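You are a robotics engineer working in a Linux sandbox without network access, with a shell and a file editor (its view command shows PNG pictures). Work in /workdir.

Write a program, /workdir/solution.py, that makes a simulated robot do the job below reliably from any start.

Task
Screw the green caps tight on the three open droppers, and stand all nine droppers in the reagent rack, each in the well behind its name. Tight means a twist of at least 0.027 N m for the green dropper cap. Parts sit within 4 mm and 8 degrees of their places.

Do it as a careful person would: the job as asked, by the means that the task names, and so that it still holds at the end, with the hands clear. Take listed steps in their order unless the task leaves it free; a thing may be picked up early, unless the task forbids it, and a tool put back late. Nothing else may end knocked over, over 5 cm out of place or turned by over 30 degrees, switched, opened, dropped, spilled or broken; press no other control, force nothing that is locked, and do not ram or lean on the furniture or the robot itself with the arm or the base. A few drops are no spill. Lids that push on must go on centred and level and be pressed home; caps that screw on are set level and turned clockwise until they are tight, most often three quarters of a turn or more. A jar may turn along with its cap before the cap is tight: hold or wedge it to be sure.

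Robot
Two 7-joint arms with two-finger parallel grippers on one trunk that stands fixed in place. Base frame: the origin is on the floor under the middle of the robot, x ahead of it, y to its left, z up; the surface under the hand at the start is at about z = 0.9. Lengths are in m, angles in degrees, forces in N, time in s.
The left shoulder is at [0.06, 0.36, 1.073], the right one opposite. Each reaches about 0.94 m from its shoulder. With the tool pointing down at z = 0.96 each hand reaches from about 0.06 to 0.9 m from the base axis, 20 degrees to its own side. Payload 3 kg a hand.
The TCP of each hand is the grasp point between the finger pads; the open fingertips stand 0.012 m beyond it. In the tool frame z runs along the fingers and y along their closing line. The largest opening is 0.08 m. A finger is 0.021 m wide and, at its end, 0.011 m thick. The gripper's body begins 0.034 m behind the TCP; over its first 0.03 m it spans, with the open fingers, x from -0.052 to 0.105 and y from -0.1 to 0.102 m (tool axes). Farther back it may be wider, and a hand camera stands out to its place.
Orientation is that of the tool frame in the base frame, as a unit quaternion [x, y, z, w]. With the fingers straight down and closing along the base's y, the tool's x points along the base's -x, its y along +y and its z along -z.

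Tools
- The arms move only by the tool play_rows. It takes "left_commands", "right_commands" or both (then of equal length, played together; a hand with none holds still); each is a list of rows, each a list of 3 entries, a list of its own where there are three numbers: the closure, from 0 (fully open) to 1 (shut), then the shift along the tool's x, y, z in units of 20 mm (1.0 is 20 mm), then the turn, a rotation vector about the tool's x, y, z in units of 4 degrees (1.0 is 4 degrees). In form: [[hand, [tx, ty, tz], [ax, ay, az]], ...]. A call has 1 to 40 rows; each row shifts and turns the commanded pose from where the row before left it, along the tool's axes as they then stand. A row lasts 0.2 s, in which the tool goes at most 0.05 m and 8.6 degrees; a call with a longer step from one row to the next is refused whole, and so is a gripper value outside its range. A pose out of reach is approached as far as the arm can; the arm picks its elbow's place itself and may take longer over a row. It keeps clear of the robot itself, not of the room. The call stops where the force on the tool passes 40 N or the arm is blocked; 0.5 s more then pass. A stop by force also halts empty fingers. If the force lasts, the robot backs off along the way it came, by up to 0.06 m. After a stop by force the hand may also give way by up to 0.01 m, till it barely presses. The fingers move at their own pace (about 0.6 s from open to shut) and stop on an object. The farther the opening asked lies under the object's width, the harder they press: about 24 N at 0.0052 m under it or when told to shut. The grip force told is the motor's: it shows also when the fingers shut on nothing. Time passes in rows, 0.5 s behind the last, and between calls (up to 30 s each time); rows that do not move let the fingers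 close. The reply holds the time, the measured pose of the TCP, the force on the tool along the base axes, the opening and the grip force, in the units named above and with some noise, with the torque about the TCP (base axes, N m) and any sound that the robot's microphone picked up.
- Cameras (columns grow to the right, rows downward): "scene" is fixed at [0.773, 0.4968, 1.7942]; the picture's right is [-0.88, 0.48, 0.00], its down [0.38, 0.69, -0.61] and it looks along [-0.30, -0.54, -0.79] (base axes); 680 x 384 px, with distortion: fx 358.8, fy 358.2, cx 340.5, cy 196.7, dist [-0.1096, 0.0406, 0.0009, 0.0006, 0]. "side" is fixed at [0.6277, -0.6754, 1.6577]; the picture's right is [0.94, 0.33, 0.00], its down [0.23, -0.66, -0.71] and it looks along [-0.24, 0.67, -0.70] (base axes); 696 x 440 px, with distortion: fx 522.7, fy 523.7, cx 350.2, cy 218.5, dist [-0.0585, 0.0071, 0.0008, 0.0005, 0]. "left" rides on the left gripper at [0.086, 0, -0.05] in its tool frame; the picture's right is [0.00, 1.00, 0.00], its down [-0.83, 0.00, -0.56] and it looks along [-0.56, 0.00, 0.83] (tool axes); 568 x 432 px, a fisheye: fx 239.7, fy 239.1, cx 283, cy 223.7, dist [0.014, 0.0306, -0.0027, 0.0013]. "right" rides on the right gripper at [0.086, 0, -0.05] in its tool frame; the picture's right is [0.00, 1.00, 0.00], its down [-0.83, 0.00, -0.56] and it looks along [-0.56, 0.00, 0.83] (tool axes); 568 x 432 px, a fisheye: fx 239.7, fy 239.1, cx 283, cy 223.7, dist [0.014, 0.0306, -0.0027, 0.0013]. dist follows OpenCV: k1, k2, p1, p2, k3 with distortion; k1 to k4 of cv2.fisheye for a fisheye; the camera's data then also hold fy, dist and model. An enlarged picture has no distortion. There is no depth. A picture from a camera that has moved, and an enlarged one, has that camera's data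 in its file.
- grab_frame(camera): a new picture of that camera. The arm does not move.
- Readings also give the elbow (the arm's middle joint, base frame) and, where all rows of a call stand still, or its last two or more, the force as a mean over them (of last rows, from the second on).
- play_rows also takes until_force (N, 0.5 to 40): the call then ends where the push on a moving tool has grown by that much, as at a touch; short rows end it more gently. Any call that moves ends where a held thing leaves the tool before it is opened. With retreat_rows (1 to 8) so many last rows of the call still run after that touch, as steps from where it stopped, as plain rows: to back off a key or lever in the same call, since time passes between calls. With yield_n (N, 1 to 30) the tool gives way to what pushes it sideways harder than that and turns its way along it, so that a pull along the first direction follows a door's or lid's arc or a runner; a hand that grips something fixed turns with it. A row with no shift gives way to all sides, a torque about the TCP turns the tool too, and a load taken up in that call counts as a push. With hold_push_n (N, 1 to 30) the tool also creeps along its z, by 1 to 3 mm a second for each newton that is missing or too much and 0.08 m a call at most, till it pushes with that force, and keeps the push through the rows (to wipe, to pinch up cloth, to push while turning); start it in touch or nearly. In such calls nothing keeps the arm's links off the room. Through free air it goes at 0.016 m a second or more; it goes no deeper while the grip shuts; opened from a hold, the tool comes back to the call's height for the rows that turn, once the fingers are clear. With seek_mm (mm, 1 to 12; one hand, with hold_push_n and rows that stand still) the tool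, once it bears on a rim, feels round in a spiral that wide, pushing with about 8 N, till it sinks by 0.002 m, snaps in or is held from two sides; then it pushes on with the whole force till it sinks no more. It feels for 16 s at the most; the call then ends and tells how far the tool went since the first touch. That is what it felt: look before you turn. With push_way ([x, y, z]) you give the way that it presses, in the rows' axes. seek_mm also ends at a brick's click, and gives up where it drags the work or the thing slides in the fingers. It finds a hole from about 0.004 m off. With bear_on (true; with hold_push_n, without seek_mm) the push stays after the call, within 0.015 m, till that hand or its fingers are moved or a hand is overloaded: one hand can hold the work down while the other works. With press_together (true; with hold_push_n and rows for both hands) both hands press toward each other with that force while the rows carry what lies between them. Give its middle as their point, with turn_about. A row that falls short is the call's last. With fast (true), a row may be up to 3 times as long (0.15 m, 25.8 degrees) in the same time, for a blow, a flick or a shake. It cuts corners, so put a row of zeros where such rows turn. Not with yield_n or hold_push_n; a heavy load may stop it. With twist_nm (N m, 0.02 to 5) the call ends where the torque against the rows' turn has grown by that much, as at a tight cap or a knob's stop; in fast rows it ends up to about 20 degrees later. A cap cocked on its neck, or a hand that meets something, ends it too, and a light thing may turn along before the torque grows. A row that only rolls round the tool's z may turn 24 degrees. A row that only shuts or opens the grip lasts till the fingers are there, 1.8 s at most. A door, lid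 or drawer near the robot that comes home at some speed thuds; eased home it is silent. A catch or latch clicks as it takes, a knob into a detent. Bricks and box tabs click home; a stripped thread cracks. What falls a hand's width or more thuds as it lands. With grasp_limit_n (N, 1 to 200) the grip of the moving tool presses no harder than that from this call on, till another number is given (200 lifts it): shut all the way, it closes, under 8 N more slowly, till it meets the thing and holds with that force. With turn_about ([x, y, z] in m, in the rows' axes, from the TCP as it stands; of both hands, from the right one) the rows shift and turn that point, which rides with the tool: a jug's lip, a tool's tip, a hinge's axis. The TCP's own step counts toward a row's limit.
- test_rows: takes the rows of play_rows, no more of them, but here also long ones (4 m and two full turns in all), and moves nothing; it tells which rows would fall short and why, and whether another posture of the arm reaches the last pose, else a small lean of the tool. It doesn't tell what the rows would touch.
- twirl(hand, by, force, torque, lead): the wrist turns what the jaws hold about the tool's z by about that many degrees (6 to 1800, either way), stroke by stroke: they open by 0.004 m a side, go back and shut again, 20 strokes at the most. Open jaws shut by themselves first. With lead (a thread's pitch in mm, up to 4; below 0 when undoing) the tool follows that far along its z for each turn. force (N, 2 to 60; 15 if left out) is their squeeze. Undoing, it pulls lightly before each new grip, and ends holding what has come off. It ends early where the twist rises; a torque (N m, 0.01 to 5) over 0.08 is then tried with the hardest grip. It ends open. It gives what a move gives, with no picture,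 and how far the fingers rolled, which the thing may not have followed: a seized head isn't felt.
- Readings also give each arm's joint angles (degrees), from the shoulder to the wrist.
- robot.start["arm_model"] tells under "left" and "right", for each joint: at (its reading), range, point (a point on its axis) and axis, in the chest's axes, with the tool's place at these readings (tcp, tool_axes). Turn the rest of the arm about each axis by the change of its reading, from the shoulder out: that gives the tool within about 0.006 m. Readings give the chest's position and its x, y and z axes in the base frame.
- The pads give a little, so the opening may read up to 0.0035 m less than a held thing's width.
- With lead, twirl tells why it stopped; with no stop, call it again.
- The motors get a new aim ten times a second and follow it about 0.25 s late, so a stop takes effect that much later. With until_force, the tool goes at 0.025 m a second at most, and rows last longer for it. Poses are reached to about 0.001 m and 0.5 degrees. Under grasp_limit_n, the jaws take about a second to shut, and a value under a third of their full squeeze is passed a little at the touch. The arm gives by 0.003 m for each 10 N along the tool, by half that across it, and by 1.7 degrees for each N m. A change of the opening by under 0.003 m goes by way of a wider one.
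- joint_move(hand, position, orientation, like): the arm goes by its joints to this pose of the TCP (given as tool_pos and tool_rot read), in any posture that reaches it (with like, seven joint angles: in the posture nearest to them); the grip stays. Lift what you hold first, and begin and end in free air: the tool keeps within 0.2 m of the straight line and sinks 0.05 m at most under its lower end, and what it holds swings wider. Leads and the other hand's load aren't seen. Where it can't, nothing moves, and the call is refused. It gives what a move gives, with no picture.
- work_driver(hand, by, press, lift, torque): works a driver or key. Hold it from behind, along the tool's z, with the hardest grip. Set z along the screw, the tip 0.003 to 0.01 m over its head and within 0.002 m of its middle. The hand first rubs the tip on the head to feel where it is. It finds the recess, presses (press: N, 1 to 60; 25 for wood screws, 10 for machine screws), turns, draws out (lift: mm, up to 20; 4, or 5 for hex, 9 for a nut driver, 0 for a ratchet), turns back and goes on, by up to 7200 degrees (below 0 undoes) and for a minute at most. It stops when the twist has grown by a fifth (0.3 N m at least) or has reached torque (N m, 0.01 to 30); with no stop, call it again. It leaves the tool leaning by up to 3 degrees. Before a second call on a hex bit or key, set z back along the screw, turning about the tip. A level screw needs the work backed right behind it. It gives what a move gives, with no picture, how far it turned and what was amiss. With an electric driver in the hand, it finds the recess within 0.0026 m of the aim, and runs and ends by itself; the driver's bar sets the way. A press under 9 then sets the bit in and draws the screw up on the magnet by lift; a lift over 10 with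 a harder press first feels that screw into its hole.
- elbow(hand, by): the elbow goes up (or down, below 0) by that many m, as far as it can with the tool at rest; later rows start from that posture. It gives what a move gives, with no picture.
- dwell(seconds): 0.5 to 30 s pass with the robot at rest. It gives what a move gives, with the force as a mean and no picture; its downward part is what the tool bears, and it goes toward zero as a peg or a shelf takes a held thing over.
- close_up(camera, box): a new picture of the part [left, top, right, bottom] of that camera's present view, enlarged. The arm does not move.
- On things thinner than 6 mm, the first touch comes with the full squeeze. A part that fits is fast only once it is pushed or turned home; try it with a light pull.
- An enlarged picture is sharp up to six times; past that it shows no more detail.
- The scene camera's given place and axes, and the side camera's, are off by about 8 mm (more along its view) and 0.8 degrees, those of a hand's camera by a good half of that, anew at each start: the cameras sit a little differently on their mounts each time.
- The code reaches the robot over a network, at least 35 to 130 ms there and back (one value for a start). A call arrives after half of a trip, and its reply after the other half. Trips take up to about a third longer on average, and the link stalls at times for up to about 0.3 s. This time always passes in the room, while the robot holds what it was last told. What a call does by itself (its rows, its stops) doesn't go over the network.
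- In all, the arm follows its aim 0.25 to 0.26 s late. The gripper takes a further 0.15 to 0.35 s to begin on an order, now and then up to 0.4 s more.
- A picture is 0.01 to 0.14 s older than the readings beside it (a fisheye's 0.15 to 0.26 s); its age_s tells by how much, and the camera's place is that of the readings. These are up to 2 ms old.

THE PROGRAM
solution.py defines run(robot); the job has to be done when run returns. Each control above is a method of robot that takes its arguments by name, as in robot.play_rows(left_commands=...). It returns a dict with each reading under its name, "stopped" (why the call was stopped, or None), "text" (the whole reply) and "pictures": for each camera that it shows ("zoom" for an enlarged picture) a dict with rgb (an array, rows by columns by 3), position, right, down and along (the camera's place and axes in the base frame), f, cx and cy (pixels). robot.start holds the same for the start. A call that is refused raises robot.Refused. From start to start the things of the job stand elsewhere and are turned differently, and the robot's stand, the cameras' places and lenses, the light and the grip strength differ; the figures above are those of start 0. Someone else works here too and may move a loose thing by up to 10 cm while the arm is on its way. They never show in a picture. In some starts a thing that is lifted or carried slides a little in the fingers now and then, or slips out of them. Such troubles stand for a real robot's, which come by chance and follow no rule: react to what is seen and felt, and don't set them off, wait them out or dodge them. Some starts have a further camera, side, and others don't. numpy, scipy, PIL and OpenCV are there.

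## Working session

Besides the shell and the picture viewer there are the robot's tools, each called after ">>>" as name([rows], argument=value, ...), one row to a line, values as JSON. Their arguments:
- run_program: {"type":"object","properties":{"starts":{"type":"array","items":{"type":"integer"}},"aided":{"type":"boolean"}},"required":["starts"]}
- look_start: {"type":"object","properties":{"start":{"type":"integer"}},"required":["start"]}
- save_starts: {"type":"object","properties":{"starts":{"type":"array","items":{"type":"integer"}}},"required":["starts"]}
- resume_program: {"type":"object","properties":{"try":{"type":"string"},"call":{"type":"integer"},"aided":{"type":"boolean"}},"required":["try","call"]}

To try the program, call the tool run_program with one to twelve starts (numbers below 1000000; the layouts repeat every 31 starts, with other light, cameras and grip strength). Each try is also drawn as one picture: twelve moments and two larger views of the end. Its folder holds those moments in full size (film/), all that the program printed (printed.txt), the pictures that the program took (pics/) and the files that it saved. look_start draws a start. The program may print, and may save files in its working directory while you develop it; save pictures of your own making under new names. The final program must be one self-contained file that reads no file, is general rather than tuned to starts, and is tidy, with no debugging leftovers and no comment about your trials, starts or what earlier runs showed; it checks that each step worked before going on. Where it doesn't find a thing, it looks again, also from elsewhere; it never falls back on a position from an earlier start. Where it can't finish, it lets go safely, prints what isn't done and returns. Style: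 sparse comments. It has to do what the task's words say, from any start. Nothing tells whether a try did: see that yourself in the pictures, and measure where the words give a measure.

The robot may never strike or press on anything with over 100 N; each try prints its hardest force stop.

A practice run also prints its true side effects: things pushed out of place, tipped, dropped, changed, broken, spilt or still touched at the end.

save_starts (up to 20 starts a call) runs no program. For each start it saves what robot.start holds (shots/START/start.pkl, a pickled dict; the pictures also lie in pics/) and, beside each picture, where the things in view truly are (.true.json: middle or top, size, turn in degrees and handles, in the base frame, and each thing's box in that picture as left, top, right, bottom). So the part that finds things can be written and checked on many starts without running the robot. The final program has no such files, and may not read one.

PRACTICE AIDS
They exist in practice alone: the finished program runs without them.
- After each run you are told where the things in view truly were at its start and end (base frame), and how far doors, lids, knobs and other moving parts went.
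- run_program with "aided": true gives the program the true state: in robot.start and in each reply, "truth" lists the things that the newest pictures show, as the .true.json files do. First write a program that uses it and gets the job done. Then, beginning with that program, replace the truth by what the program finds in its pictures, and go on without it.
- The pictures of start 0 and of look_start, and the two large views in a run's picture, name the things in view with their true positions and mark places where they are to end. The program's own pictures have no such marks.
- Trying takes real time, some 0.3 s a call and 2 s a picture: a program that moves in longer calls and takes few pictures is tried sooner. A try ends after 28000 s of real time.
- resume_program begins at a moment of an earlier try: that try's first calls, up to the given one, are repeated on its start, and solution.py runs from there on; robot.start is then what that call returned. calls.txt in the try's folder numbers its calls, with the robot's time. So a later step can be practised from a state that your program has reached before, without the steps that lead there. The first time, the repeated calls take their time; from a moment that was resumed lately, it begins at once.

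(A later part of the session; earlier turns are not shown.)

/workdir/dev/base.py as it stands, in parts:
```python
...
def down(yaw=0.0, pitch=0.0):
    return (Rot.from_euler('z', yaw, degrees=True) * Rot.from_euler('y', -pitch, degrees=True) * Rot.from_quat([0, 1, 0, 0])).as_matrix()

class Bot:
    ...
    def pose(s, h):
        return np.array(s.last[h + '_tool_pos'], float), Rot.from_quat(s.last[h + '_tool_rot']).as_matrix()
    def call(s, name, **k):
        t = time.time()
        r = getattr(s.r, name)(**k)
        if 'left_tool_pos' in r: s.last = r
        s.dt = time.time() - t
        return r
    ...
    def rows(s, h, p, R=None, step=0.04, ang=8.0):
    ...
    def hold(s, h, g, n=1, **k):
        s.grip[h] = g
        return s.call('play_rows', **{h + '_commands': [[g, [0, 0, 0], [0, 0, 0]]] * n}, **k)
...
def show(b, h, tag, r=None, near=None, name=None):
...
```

>>> resume_program(try="runs/008_start0", call=42, aided=true)

```text
start 0: the program ran to its end; ended at 85 s after 13 calls; force stops 0; side effects: dropper thiosulfate cap is still touched; picture: runs/009_start0/film.png
truly, at the start (base frame, m): thiosulfate dropper middle [0.659, 0.276, 0.941], turned -76.0 degrees; alkalinity dye dropper middle [0.652, 0.18, 0.941], turned -70.0 degrees; acid titrant dropper middle [0.778, 0.026, 0.94], turned -51.0 degrees; dpd buffer dropper middle [0.547, -0.194, 0.94], turned 129.0 degrees; dpd dye dropper middle [0.608, -0.095, 0.94], turned -114.0 degrees; phenol red dropper middle [0.685, -0.147, 0.94], turned -87.0 degrees; calcium buffer dropper middle [0.642, 0.015, 0.94], turned -106.0 degrees; calcium dye dropper middle [0.652, -0.035, 0.94], turned -81.0 degrees; edta titrant dropper middle [0.68, -0.209, 0.94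], turned -70.0 degrees; green dropper cap middle [0.784, 0.197, 0.913], turned -106.0 degrees; green dropper cap middle [0.731, 0.109, 0.913], turned -113.0 degrees; green dropper cap middle [0.809, 0.095, 0.913], turned -72.0 degrees; yellow dropper cap middle [0.547, -0.194, 0.971], turned 129.0 degrees; photometer vial middle [0.54, -0.27, 0.936], turned -90.0 degrees; yellow dropper cap middle [0.608, -0.095, 0.971], turned -114.0 degrees; photometer vial middle [0.53, -0.34, 0.936], turned -90.0 degrees
truly, at the end (base frame, m): thiosulfate dropper middle [0.659, 0.276, 0.941], turned -76.0 degrees; alkalinity dye dropper middle [0.652, 0.18, 0.941], turned -70.0 degrees; acid titrant dropper middle [0.42, 0.119, 0.94], turned -53.0 degrees; dpd buffer dropper middle [0.547, -0.194, 0.94], turned 129.0 degrees; dpd dye dropper middle [0.608, -0.095, 0.94], turned -114.0 degrees; phenol red dropper middle [0.685, -0.147, 0.94], turned -87.0 degrees; calcium buffer dropper middle [0.642, 0.015, 0.94], turned -106.0 degrees; calcium dye dropper middle [0.652, -0.035, 0.94], turned -81.0 degrees; edta titrant dropper middle [0.68, -0.209, 0.94], turned -70.0 degrees; green dropper cap middle [0.42, 0.119, 0.972], turned -50.0 degrees; green dropper cap middle [0.731, 0.109, 0.913], turned -113.0 degrees; green dropper cap middle [0.809, 0.095, 0.913], turned -72.0 degrees; paper towel middle [0.595, 0.18, 0.9]; chlorine comparator middle [0.528, -0.046, 0.947], turned -96.0 degrees; blue dropper cap middle [0.642, 0.015, 0.971], turned -106.0 degrees; yellow dropper cap middle [0.547, -0.194, 0.971], turned 129.0 degrees
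9, 0.9801] yaw 59.7 lean [ 0.1 -0.1] F [-1.6, -0.5, 11.8] T [-0.04, 0.12, 0.02] w 0.0203 
       ('green dro', [0.42, 0.121, 0.974], -140.0, 0, [0.96, 0.988]) ('acid titr', [0.42, 0.121, 0.94], -51.0, 0, [0.9, 0.981])
turn1: t 65.6 dt 3.8 p [0.4201, 0.1193, 0.9799] yaw 29.7 lean [-0.1 -0. ] F [-1.1, 1.5, 12.0] T [0.02, 0.07, 0.0] w 0.0203 
       ('green dro', [0.421, 0.12, 0.974], -169.0, 0, [0.96, 0.987]) ('acid titr', [0.421, 0.12, 0.94], -51.0, 1, [0.9, 0.981])
turn2: t 68.0 dt 4.3 p [0.4202, 0.1197, 0.9795] yaw -0.0 lean [ 0.  -0.1] F [-1.6, 0.4, 13.7] T [0.06, 0.06, 0.0] w 0.0203 
       ('green dro', [0.421, 0.12, 0.974], 161.0, 0, [0.96, 0.987]) ('acid titr', [0.421, 0.12, 0.94], -52.0, 0, [0.9, 0.981])
turn3: t 70.4 dt 3.5 p [0.4206, 0.1195, 0.9792] yaw -30.3 lean [ 0.1 -0.1] F [-0.8, 0.3, 13.7] T [0.1, 0.09, 0.0] w 0.0203 
       ('green dro', [0.421, 0.119, 0.973], 130.0, 0, [0.96, 0.987]) ('acid titr', [0.421, 0.119, 0.94], -52.0, 0, [0.9, 0.981])
turn4: t 72.8 dt 3.4 p [0.4207, 0.1194, 0.979] yaw -60.1 lean [ 0.2 -0.1] F [-0.1, 0.1, 10.6] T [-0.03, 0.04, -0.03] w 0.0203 
       ('green dro', [0.421, 0.119, 0.973], 100.0, 0, [0.959, 0.987]) ('acid titr', [0.421, 0.119, 0.94], -52.0, 0, [0.9, 0.981])
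turn5: t 75.2 dt 4.1 p [0.4205, 0.1194, 0.9789] yaw -90.2 lean [ 0.1 -0.2] F [1.1, 0.8, 12.5] T [-0.03, -0.01, 0.0] w 0.0203 
       ('green dro', [0.421, 0.119, 0.973], 71.0, 0, [0.959, 0.986]) ('acid titr', [0.421, 0.119, 0.94], -52.0, 0, [0.9, 0.981])
turn6: t 77.6 dt 3.4 p [0.4203, 0.1194, 0.9786] yaw -120.2 lean [ 0.3 -0.2] F [0.9, -0.7, 10.9] T [-0.01, -0.06, -0.01] w 0.0203 
       ('green dro', [0.42, 0.119, 0.973], 40.0, 1, [0.959, 0.986]) ('acid titr', [0.421, 0.119, 0.94], -52.0, 1, [0.9, 0.981])
turn7: t 80.0 dt 3.4 p [0.4209, 0.119, 0.9784] yaw -150.5 lean [-0.1 -0.1] F [-0.9, 0.8, 13.2] T [0.04, 0.1, 0.01] w 0.0203 
       ('green dro', [0.42, 0.119, 0.972], 10.0, 0, [0.959, 0.986]) ('acid titr', [0.421, 0.119, 0.94], -53.0, 0, [0.9, 0.981])
turn8: t 82.3 dt 4.3 p [0.4208, 0.119, 0.9783] yaw 179.7 lean [ 0.1 -0.1] F [0.3, 0.8, 11.4] T [0.05, 0.03, -0.02] w 0.0203 
       ('green dro', [0.42, 0.119, 0.972], -20.0, 1, [0.958, 0.986]) ('acid titr', [0.42, 0.119, 0.94], -53.0, 0, [0.9, 0.981])
turn9: t 84.7 dt 3.7 p [0.4209, 0.119, 0.9781] yaw 149.7 lean [ 0.1 -0.3] F [0.7, 0.9, 12.3] T [0.1, 0.08, 0.0] w 0.0203 
       ('green dro', [0.42, 0.119, 0.972], -50.0, 1, [0.958, 0.985]) ('acid titr', [0.42, 0.119, 0.94], -53.0, 0, [0.9, 0.981])
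```

```bash
cd /workdir; d=$(ls -d runs/* | tail -1); echo $d; cat $d/printed.txt | cut -c1-250; tail -14 $d/calls.txt
```

```text
runs/009_start0
rest: t 58.5 dt 4.1 p [0.4194, 0.1208, 0.9809] yaw 90.0 lean [-0.2  0.2] F [0.2, 0.9, 0.6] T [0.02, 0.02, -0.01] w 0.0203 
       ('green dro', [0.419, 0.122, 0.975], -109.0, 0, [0.961, 0.988]) ('acid titr', [0.419, 0.122, 0.941], -51.0, 0, [0.9, 0.981])
push: t 60.9 dt 4.1 p [0.4203, 0.1198, 0.9803] yaw 90.0 lean [0.  0.2] F [-0.3, 0.9, 11.4] T [0.01, 0.02, 0.04] w 0.0203 
       ('green dro', [0.42, 0.121, 0.974], -109.0, 1, [0.961, 0.988]) ('acid titr', [0.42, 0.121, 0.94], -51.0, 1, [0.9, 0.981])
turn0: t 63.3 dt 3.7 p [0.42, 0.1199, 0.9801] yaw 59.7 lean [ 0.1 -0.1] F [-1.6, -0.5, 11.8] T [-0.04, 0.12, 0.02] w 0.0203 
       ('green dro', [0.42, 0.121, 0.974], -140.0, 0, [0.96, 0.988]) ('acid titr', [0.42, 0.121, 0.94], -51.0, 0, [0.9, 0.981])
turn1: t 65.6 dt 3.8 p [0.4201, 0.1193, 0.9799] yaw 29.7 lean [-0.1 -0. ] F [-1.1, 1.5, 12.0] T [0.02, 0.07, 0.0] w 0.0203 
       ('green dro', [0.421, 0.12, 0.974], -169.0, 0, [0.96, 0.987]) ('acid titr', [0.421, 0.12, 0.94], -51.0, 1, [0.9, 0.981])
turn2: t 68.0 dt 4.3 p [0.4202, 0.1197, 0.9795] yaw -0.0 lean [ 0.  -0.1] F [-1.6, 0.4, 13.7] T [0.06, 0.06, 0.0] w 0.0203 
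       ('green dro', [0.421, 0.12, 0.974], 161.0, 0, [0.96, 0.987]) ('acid titr', [0.421, 0.12, 0.94], -52.0, 0, [0.9, 0.981])
turn3: t 70.4 dt 3.5 p [0.4206, 0.1195, 0.9792] yaw -30.3 lean [ 0.1 -0.1] F [-0.8, 0.3, 13.7] T [0.1, 0.09, 0.0] w 0.0203 
       ('green dro', [0.421, 0.119, 0.973], 130.0, 0, [0.96, 0.987]) ('acid titr', [0.421, 0.119, 0.94], -52.0, 0, [0.9, 0.981])
turn4: t 72.8 dt 3.4 p [0.4207, 0.1194, 0.979] yaw -60.1 lean [ 0.2 -0.1] F [-0.1, 0.1, 10.6] T [-0.03, 0.04, -0.03] w 0.0203 
       ('green dro', [0.421, 0.119, 0.973], 100.0, 0, [0.959, 0.987]) ('acid titr', [0.421, 0.119, 0.94], -52.0, 0, [0.9, 0.981])
turn5: t 75.2 dt 4.1 p [0.4205, 0.1194, 0.9789] yaw -90.2 lean [ 0.1 -0.2] F [1.1, 0.8, 12.5] T [-0.03, -0.01, 0.0] w 0.0203 
       ('green dro', [0.421, 0.119, 0.973], 71.0, 0, [0.959, 0.986]) ('acid titr', [0.421, 0.119, 0.94], -52.0, 0, [0.9, 0.981])
turn6: t 77.6 dt 3.4 p [0.4203, 0.1194, 0.9786] yaw -120.2 lean [ 0.3 -0.2] F [0.9, -0.7, 10.9] T [-0.01, -0.06, -0.01] w 0.0203 
       ('green dro', [0.42, 0.119, 0.973], 40.0, 1, [0.959, 0.986]) ('acid titr', [0.421, 0.119, 0.94], -52.0, 1, [0.9, 0.981])
turn7: t 80.0 dt 3.4 p [0.4209, 0.119, 0.9784] yaw -150.5 lean [-0.1 -0.1] F [-0.9, 0.8, 13.2] T [0.04, 0.1, 0.01] w 0.0203 
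       ('green dro', [0.42, 0.119, 0.972], 10.0, 0, [0.959, 0.986]) ('acid titr', [0.421, 0.119, 0.94], -53.0, 0, [0.9, 0.981])
turn8: t 82.3 dt 4.3 p [0.4208, 0.119, 0.9783] yaw 179.7 lean [ 0.1 -0.1] F [0.3, 0.8, 11.4] T [0.05, 0.03, -0.02] w 0.0203 
       ('green dro', [0.42, 0.119, 0.972], -20.0, 1, [0.958, 0.986]) ('acid titr', [0.42, 0.119, 0.94], -53.0, 0, [0.9, 0.981])
turn9: t 84.7 dt 3.7 p [0.4209, 0.119, 0.9781] yaw 149.7 lean [ 0.1 -0.3] F [0.7, 0.9, 12.3] T [0.1, 0.08, 0.0] w 0.0203 
       ('green dro', [0.42, 0.119, 0.972], -50.0, 1, [0.958, 0.985]) ('acid titr', [0.42, 0.119, 0.94], -53.0, 0, [0.9, 0.981])
42 54.9 s play_rows
43 58.5 s dwell
44 60.9 s play_rows
45 63.3 s play_rows
46 65.6 s play_rows
47 68.0 s play_rows
48 70.4 s play_rows
49 72.8 s play_rows
50 75.2 s play_rows
51 77.6 s play_rows
52 80.0 s play_rows
53 82.3 s play_rows
54 84.7 s play_rows
55 84.8 s close_up
```

```bash
cd /workdir; cat > dev/e4.py <<'E'
def run(robot):
    b = Bot(robot); h = 'left'; name = 'acid titrant dropper'; w = np.array([0.42, 0.12])
    Z = [1.0, [0, 0, 0], [0, 0, 0]]
    b.hold(h, 0.6); show(b, h, 'open', near=w, name=name)
    b.call('play_rows', left_commands=[[0.6, [0, 0, 0], [0, 0, -5.0]]] * 12 + [[0.6, [0, 0, 0], [0, 0, 0]]]); show(b, h, 'back', near=w, name=name)
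    b.hold(h, 1.0); show(b, h, 'grip', near=w, name=name)
    b.call('play_rows', left_commands=[Z] * 20, hold_push_n=12); show(b, h, 'push', near=w, name=name)
    r = b.call('play_rows', left_commands=[[1.0, [0, 0, 0], [0, 0, 1.25]]] * 30, hold_push_n=12, twist_nm=0.04, bear_on=True)
    show(b, h, 'twist', near=w, name=name)
    b.call('dwell', seconds=4); show(b, h, 'dwell', near=w, name=name)
    for i in range(8):
        r = b.call('play_rows', left_commands=[[1.0, [0, 0, 0], [0, 0, 1.25]]] * 2 + [Z] * 16, hold_push_n=12)
        show(b, h, 'turn%d' % i, near=w, name=name)
E
cat dev/base.py dev/e4.py > solution.py
```

```text
(no output)
```

>>> resume_program(try="runs/009_start0", call=54, aided=true)

```text
start 0: the program ran to its end; ended at 136 s after 14 calls; force stops 0; side effects: dropper thiosulfate cap is still touched; picture: runs/010_start0/film.png
truly, at the start (base frame, m): thiosulfate dropper middle [0.659, 0.276, 0.941], turned -76.0 degrees; alkalinity dye dropper middle [0.652, 0.18, 0.941], turned -70.0 degrees; acid titrant dropper middle [0.778, 0.026, 0.94], turned -51.0 degrees; dpd buffer dropper middle [0.547, -0.194, 0.94], turned 129.0 degrees; dpd dye dropper middle [0.608, -0.095, 0.94], turned -114.0 degrees; phenol red dropper middle [0.685, -0.147, 0.94], turned -87.0 degrees; calcium buffer dropper middle [0.642, 0.015, 0.94], turned -106.0 degrees; calcium dye dropper middle [0.652, -0.035, 0.94], turned -81.0 degrees; edta titrant dropper middle [0.68, -0.209, 0.94], turned -70.0 degrees; green dropper cap middle [0.784, 0.197, 0.913], turned -106.0 degrees; green dropper cap middle [0.731, 0.109, 0.913], turned -113.0 degrees; green dropper cap middle [0.809, 0.095, 0.913], turned -72.0 degrees;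 yellow dropper cap middle [0.547, -0.194, 0.971], turned 129.0 degrees; photometer vial middle [0.54, -0.27, 0.936], turned -90.0 degrees; yellow dropper cap middle [0.608, -0.095, 0.971], turned -114.0 degrees; photometer vial middle [0.53, -0.34, 0.936], turned -90.0 degrees
truly, at the end (base frame, m): thiosulfate dropper middle [0.659, 0.276, 0.941], turned -76.0 degrees; alkalinity dye dropper middle [0.652, 0.18, 0.941], turned -70.0 degrees; acid titrant dropper middle [0.422, 0.117, 0.94], turned -122.0 degrees; dpd buffer dropper middle [0.547, -0.194, 0.94], turned 129.0 degrees; dpd dye dropper middle [0.608, -0.095, 0.94], turned -114.0 degrees; phenol red dropper middle [0.685, -0.147, 0.94], turned -87.0 degrees; calcium buffer dropper middle [0.642, 0.015, 0.94], turned -106.0 degrees; calcium dye dropper middle [0.652, -0.035, 0.94], turned -81.0 degrees; edta titrant dropper middle [0.68, -0.209, 0.94], turned -70.0 degrees; green dropper cap middle [0.422, 0.117, 0.971], turned 179.0 degrees; green dropper cap middle [0.731, 0.109, 0.913], turned -113.0 degrees; green dropper cap middle [0.809, 0.095, 0.913], turned -72.0 degrees; paper towel middle [0.595, 0.18, 0.9]; chlorine comparator middle [0.528, -0.046, 0.947], turned -96.0 degrees; blue dropper cap middle [0.642, 0.015, 0.971], turned -106.0 degrees; yellow dropper cap middle [0.547, -0.194, 0.971], turned 129.0 degrees
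 the amount asked; the commanded pose is now the measured one']
       ('green dro', [0.421, 0.118, 0.972], -101.0, 0, [0.958, 0.985]) ('acid titr', [0.421, 0.118, 0.941], -52.0, 0, [0.9, 0.981])
dwell: t 102.8 dt 5.3 p [0.4208, 0.1182, 0.9716] yaw -21.3 lean [-0.1  0.2] F [0.7, -0.5, -1.0] T [0.01, 0.02, -0.02] w 0.02 
       ('green dro', [0.421, 0.118, 0.972], -101.0, 0, [0.958, 0.985]) ('acid titr', [0.421, 0.118, 0.941], -52.0, 0, [0.9, 0.981])
turn0: t 107.0 dt 6.7 p [0.4219, 0.1181, 0.9714] yaw -31.3 lean [ 0.4 -0.1] F [-0.5, 0.6, 11.3] T [0.01, 0.06, 0.0] w 0.02 
       ('green dro', [0.422, 0.118, 0.971], -111.0, 0, [0.958, 0.985]) ('acid titr', [0.422, 0.118, 0.94], -56.0, 0, [0.9, 0.981])
turn1: t 111.2 dt 5.9 p [0.4221, 0.1177, 0.9714] yaw -41.3 lean [ 0.3 -0.1] F [-0.4, 0.2, 13.4] T [0.02, 0.05, 0.02] w 0.02 
       ('green dro', [0.422, 0.117, 0.971], -121.0, 0, [0.958, 0.985]) ('acid titr', [0.422, 0.117, 0.94], -62.0, 0, [0.9, 0.981])
turn2: t 115.4 dt 7.0 p [0.422, 0.1178, 0.9713] yaw -51.2 lean [ 0.3 -0.3] F [-1.6, 0.9, 13.4] T [0.03, 0.05, -0.03] w 0.02 
       ('green dro', [0.422, 0.117, 0.971], -131.0, 0, [0.958, 0.985]) ('acid titr', [0.422, 0.118, 0.94], -72.0, 0, [0.9, 0.981])
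turn3: t 119.6 dt 6.3 p [0.4219, 0.1175, 0.9711] yaw -61.4 lean [0.4 0.2] F [0.4, -0.9, 11.8] T [-0.02, -0.04, 0.0] w 0.02 
       ('green dro', [0.422, 0.117, 0.971], -141.0, 1, [0.958, 0.985]) ('acid titr', [0.422, 0.117, 0.94], -82.0, 0, [0.9, 0.981])
turn4: t 123.8 dt 7.3 p [0.4222, 0.1179, 0.9711] yaw -71.2 lean [ 0.5 -0.1] F [0.8, 0.2, 13.8] T [0.02, 0.0, 0.03] w 0.02 
       ('green dro', [0.422, 0.118, 0.971], -151.0, 0, [0.958, 0.985]) ('acid titr', [0.422, 0.118, 0.94], -92.0, 0, [0.9, 0.981])
turn5: t 128.0 dt 6.7 p [0.4222, 0.1176, 0.971] yaw -81.4 lean [ 0.2 -0.1] F [0.5, -0.3, 12.1] T [-0.02, 0.02, 0.02] w 0.02 
       ('green dro', [0.422, 0.117, 0.971], -161.0, 0, [0.958, 0.985]) ('acid titr', [0.422, 0.117, 0.94], -102.0, 0, [0.9, 0.981])
turn6: t 132.1 dt 7.1 p [0.4219, 0.1179, 0.9711] yaw -91.0 lean [ 0.5 -0.5] F [0.6, -0.3, 10.1] T [-0.05, 0.01, 0.01] w 0.02 
       ('green dro', [0.422, 0.118, 0.971], -170.0, 0, [0.958, 0.985]) ('acid titr', [0.422, 0.118, 0.94], -112.0, 0, [0.9, 0.981])
turn7: t 136.3 dt 6.4 p [0.4223, 0.1174, 0.9711] yaw -101.2 lean [0.2 0.1] F [-1.3, 0.8, 13.4] T [0.01, 0.04, 0.02] w 0.02 
       ('green dro', [0.422, 0.117, 0.971], 179.0, 0, [0.958, 0.985]) ('acid titr', [0.422, 0.117, 0.94], -122.0, 0, [0.9, 0.981])
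```

```bash
cd /workdir; d=$(ls -d runs/* | tail -1); echo $d; cat $d/printed.txt | cut -c1-350; tail -14 $d/calls.txt
```

```text
runs/010_start0
open: t 86.4 dt 1.9 p [0.4202, 0.119, 0.9782] yaw 149.8 lean [ 0.3 -0.2] F [0.5, 0.5, -0.2] T [-0.03, -0.01, 0.05] w 0.0322 
       ('green dro', [0.421, 0.119, 0.972], -50.0, 0, [0.959, 0.986]) ('acid titr', [0.42, 0.119, 0.94], -53.0, 0, [0.9, 0.981])
back: t 89.5 dt 3.2 p [0.4195, 0.1202, 0.9722] yaw 30.1 lean [-0.1 -0.1] F [-0.3, 1.0, 1.3] T [0.0, -0.01, 0.0] w 0.0322 
       ('green dro', [0.421, 0.119, 0.972], -50.0, 0, [0.959, 0.986]) ('acid titr', [0.42, 0.119, 0.94], -53.0, 0, [0.9, 0.981])
grip: t 90.7 dt 1.4 p [0.4195, 0.1202, 0.9722] yaw 30.0 lean [-0.1 -0.1] F [0.3, 1.3, 0.3] T [-0.04, 0.04, 0.0] w 0.02 
       ('green dro', [0.42, 0.12, 0.972], -50.0, 1, [0.959, 0.986]) ('acid titr', [0.42, 0.12, 0.941], -53.0, 1, [0.9, 0.981])
push: t 95.3 dt 6.5 p [0.4203, 0.1188, 0.972] yaw 30.0 lean [ 0.2 -0.3] F [-0.4, 0.3, 13.1] T [0.09, 0.05, 0.0] w 0.02 
       ('green dro', [0.421, 0.119, 0.972], -50.0, 0, [0.958, 0.985]) ('acid titr', [0.421, 0.119, 0.94], -53.0, 0, [0.9, 0.981])
twist: t 98.2 dt 5.6 p [0.4207, 0.118, 0.9716] yaw -21.3 lean [-0.1  0.2] F [0.5, 0.5, 0.4] T [0.0, -0.01, -0.01] w 0.02 ['stopped in row 11 (left hand): the torque grew by the amount asked; the commanded pose is now the measured one']
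       ('green dro', [0.421, 0.118, 0.972], -101.0, 0, [0.958, 0.985]) ('acid titr', [0.421, 0.118, 0.941], -52.0, 0, [0.9, 0.981])
dwell: t 102.8 dt 5.3 p [0.4208, 0.1182, 0.9716] yaw -21.3 lean [-0.1  0.2] F [0.7, -0.5, -1.0] T [0.01, 0.02, -0.02] w 0.02 
       ('green dro', [0.421, 0.118, 0.972], -101.0, 0, [0.958, 0.985]) ('acid titr', [0.421, 0.118, 0.941], -52.0, 0, [0.9, 0.981])
turn0: t 107.0 dt 6.7 p [0.4219, 0.1181, 0.9714] yaw -31.3 lean [ 0.4 -0.1] F [-0.5, 0.6, 11.3] T [0.01, 0.06, 0.0] w 0.02 
       ('green dro', [0.422, 0.118, 0.971], -111.0, 0, [0.958, 0.985]) ('acid titr', [0.422, 0.118, 0.94], -56.0, 0, [0.9, 0.981])
turn1: t 111.2 dt 5.9 p [0.4221, 0.1177, 0.9714] yaw -41.3 lean [ 0.3 -0.1] F [-0.4, 0.2, 13.4] T [0.02, 0.05, 0.02] w 0.02 
       ('green dro', [0.422, 0.117, 0.971], -121.0, 0, [0.958, 0.985]) ('acid titr', [0.422, 0.117, 0.94], -62.0, 0, [0.9, 0.981])
turn2: t 115.4 dt 7.0 p [0.422, 0.1178, 0.9713] yaw -51.2 lean [ 0.3 -0.3] F [-1.6, 0.9, 13.4] T [0.03, 0.05, -0.03] w 0.02 
       ('green dro', [0.422, 0.117, 0.971], -131.0, 0, [0.958, 0.985]) ('acid titr', [0.422, 0.118, 0.94], -72.0, 0, [0.9, 0.981])
turn3: t 119.6 dt 6.3 p [0.4219, 0.1175, 0.9711] yaw -61.4 lean [0.4 0.2] F [0.4, -0.9, 11.8] T [-0.02, -0.04, 0.0] w 0.02 
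       ('green dro', [0.422, 0.117, 0.971], -141.0, 1, [0.958, 0.985]) ('acid titr', [0.422, 0.117, 0.94], -82.0, 0, [0.9, 0.981])
turn4: t 123.8 dt 7.3 p [0.4222, 0.1179, 0.9711] yaw -71.2 lean [ 0.5 -0.1] F [0.8, 0.2, 13.8] T [0.02, 0.0, 0.03] w 0.02 
       ('green dro', [0.422, 0.118, 0.971], -151.0, 0, [0.958, 0.985]) ('acid titr', [0.422, 0.118, 0.94], -92.0, 0, [0.9, 0.981])
turn5: t 128.0 dt 6.7 p [0.4222, 0.1176, 0.971] yaw -81.4 lean [ 0.2 -0.1] F [0.5, -0.3, 12.1] T [-0.02, 0.02, 0.02] w 0.02 
       ('green dro', [0.422, 0.117, 0.971], -161.0, 0, [0.958, 0.985]) ('acid titr', [0.422, 0.117, 0.94], -102.0, 0, [0.9, 0.981])
turn6: t 132.1 dt 7.1 p [0.4219, 0.1179, 0.9711] yaw -91.0 lean [ 0.5 -0.5] F [0.6, -0.3, 10.1] T [-0.05, 0.01, 0.01] w 0.02 
       ('green dro', [0.422, 0.118, 0.971], -170.0, 0, [0.958, 0.985]) ('acid titr', [0.422, 0.118, 0.94], -112.0, 0, [0.9, 0.981])
turn7: t 136.3 dt 6.4 p [0.4223, 0.1174, 0.9711] yaw -101.2 lean [0.2 0.1] F [-1.3, 0.8, 13.4] T [0.01, 0.04, 0.02] w 0.02 
       ('green dro', [0.422, 0.117, 0.971], 179.0, 0, [0.958, 0.985]) ('acid titr', [0.422, 0.117, 0.94], -122.0, 0, [0.9, 0.981])
55 86.4 s play_rows
56 89.5 s play_rows
57 90.7 s play_rows
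58 95.3 s play_rows
59 98.2 s play_rows
60 102.8 s dwell
61 107.0 s play_rows
62 111.2 s play_rows
63 115.4 s play_rows
64 119.6 s play_rows
65 123.8 s play_rows
66 128.0 s play_rows
67 132.1 s play_rows
68 136.3 s play_rows
```

```bash
cd /workdir; cat > dev/e5.py <<'E'
import json
def both(b, tl, tr_, step=0.07, ang=15):
    T = {'left': tl, 'right': tr_}
    n = max(max(np.linalg.norm(np.array(T[h][:3]) - b.cmd[h][0]) / step, abs(T[h][3] - b.yaw[h]) / ang, abs(T[h][4] - b.pit[h]) / 8) for h in T)
    n = int(np.ceil(n)) + 1
    C = {}
    for h in T:
        p0, R0 = b.cmd[h]; rows = []; pa, Ra = p0, R0
        for i in range(1, n + 1):
            u = i / n
            p = p0 + u * (np.array(T[h][:3]) - p0); R = down(b.yaw[h] + u * (T[h][3] - b.yaw[h]), b.pit[h] + u * (T[h][4] - b.pit[h]))
            rows.append([0.0, (Ra.T @ (p - pa) / 0.02).tolist(), (np.degrees(Rot.from_matrix(Ra.T @ R).as_rotvec()) / 4).tolist()])
            pa, Ra = p, R
        b.cmd[h] = (pa, Ra); b.yaw[h] = T[h][3]; b.pit[h] = T[h][4]
        C[h + '_commands'] = rows + [[0.0, [0, 0, 0], [0, 0, 0]]] * 3
    r = b.call('play_rows', fast=True, **C)
    for h in T: show(b, h, '%s err %s %s' % (h, np.round((b.pose(h)[0] - T[h][:3]) * 1000, 1), b.last[h + '_joint angles']))
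def run(robot):
    t0 = time.time()
    b = Bot(robot); b.yaw = {'left': 0, 'right': 0}; b.pit = {'left': 0, 'right': 0}
    truth = {}
    V = [((0.44, 0.08, 1.17, 0, 0), (0.44, -0.36, 1.17, 0, 0)),
         ((0.44, 0.36, 1.17, 0, 0), (0.44, -0.08, 1.17, 0, 0)),
         ((0.62, 0.36, 1.17, 70, 15), (0.62, -0.08, 1.17, -70, 15)),
         ((0.62, 0.08, 1.17, 70, 0), (0.62, -0.36, 1.17, -70, 0)),
         ((0.68, 0.08, 1.17, -10, 0), (0.68, -0.36, 1.17, 10, 0)),
         ((0.68, 0.36, 1.17, -90, 0), (0.68, -0.08, 1.17, 90, 0)),
         ((0.76, 0.32, 1.17, -170, -10), (0.74, -0.06, 1.17, 170, -15)),
         ((0.74, 0.06, 1.17, -170, -15), (0.76, -0.32, 1.17, 170, -10)),
         ((0.50, 0.16, 1.17, -130, 0), (0.50, -0.26, 1.17, 130, 0))]
    for tl, tr_ in V:
        both(b, tl, tr_)
        for h in ('left', 'right'):
            r = b.call('grab_frame', camera=h)
            for t in r.get('truth', []): truth[(t['name'], tuple(t['centre']))] = t
    json.dump(list(truth.values()), open('truth.json', 'w'))
    print('real', time.time() - t0, t0)
E
cat dev/base.py dev/e5.py > solution.py
```

```text
(no output)
```

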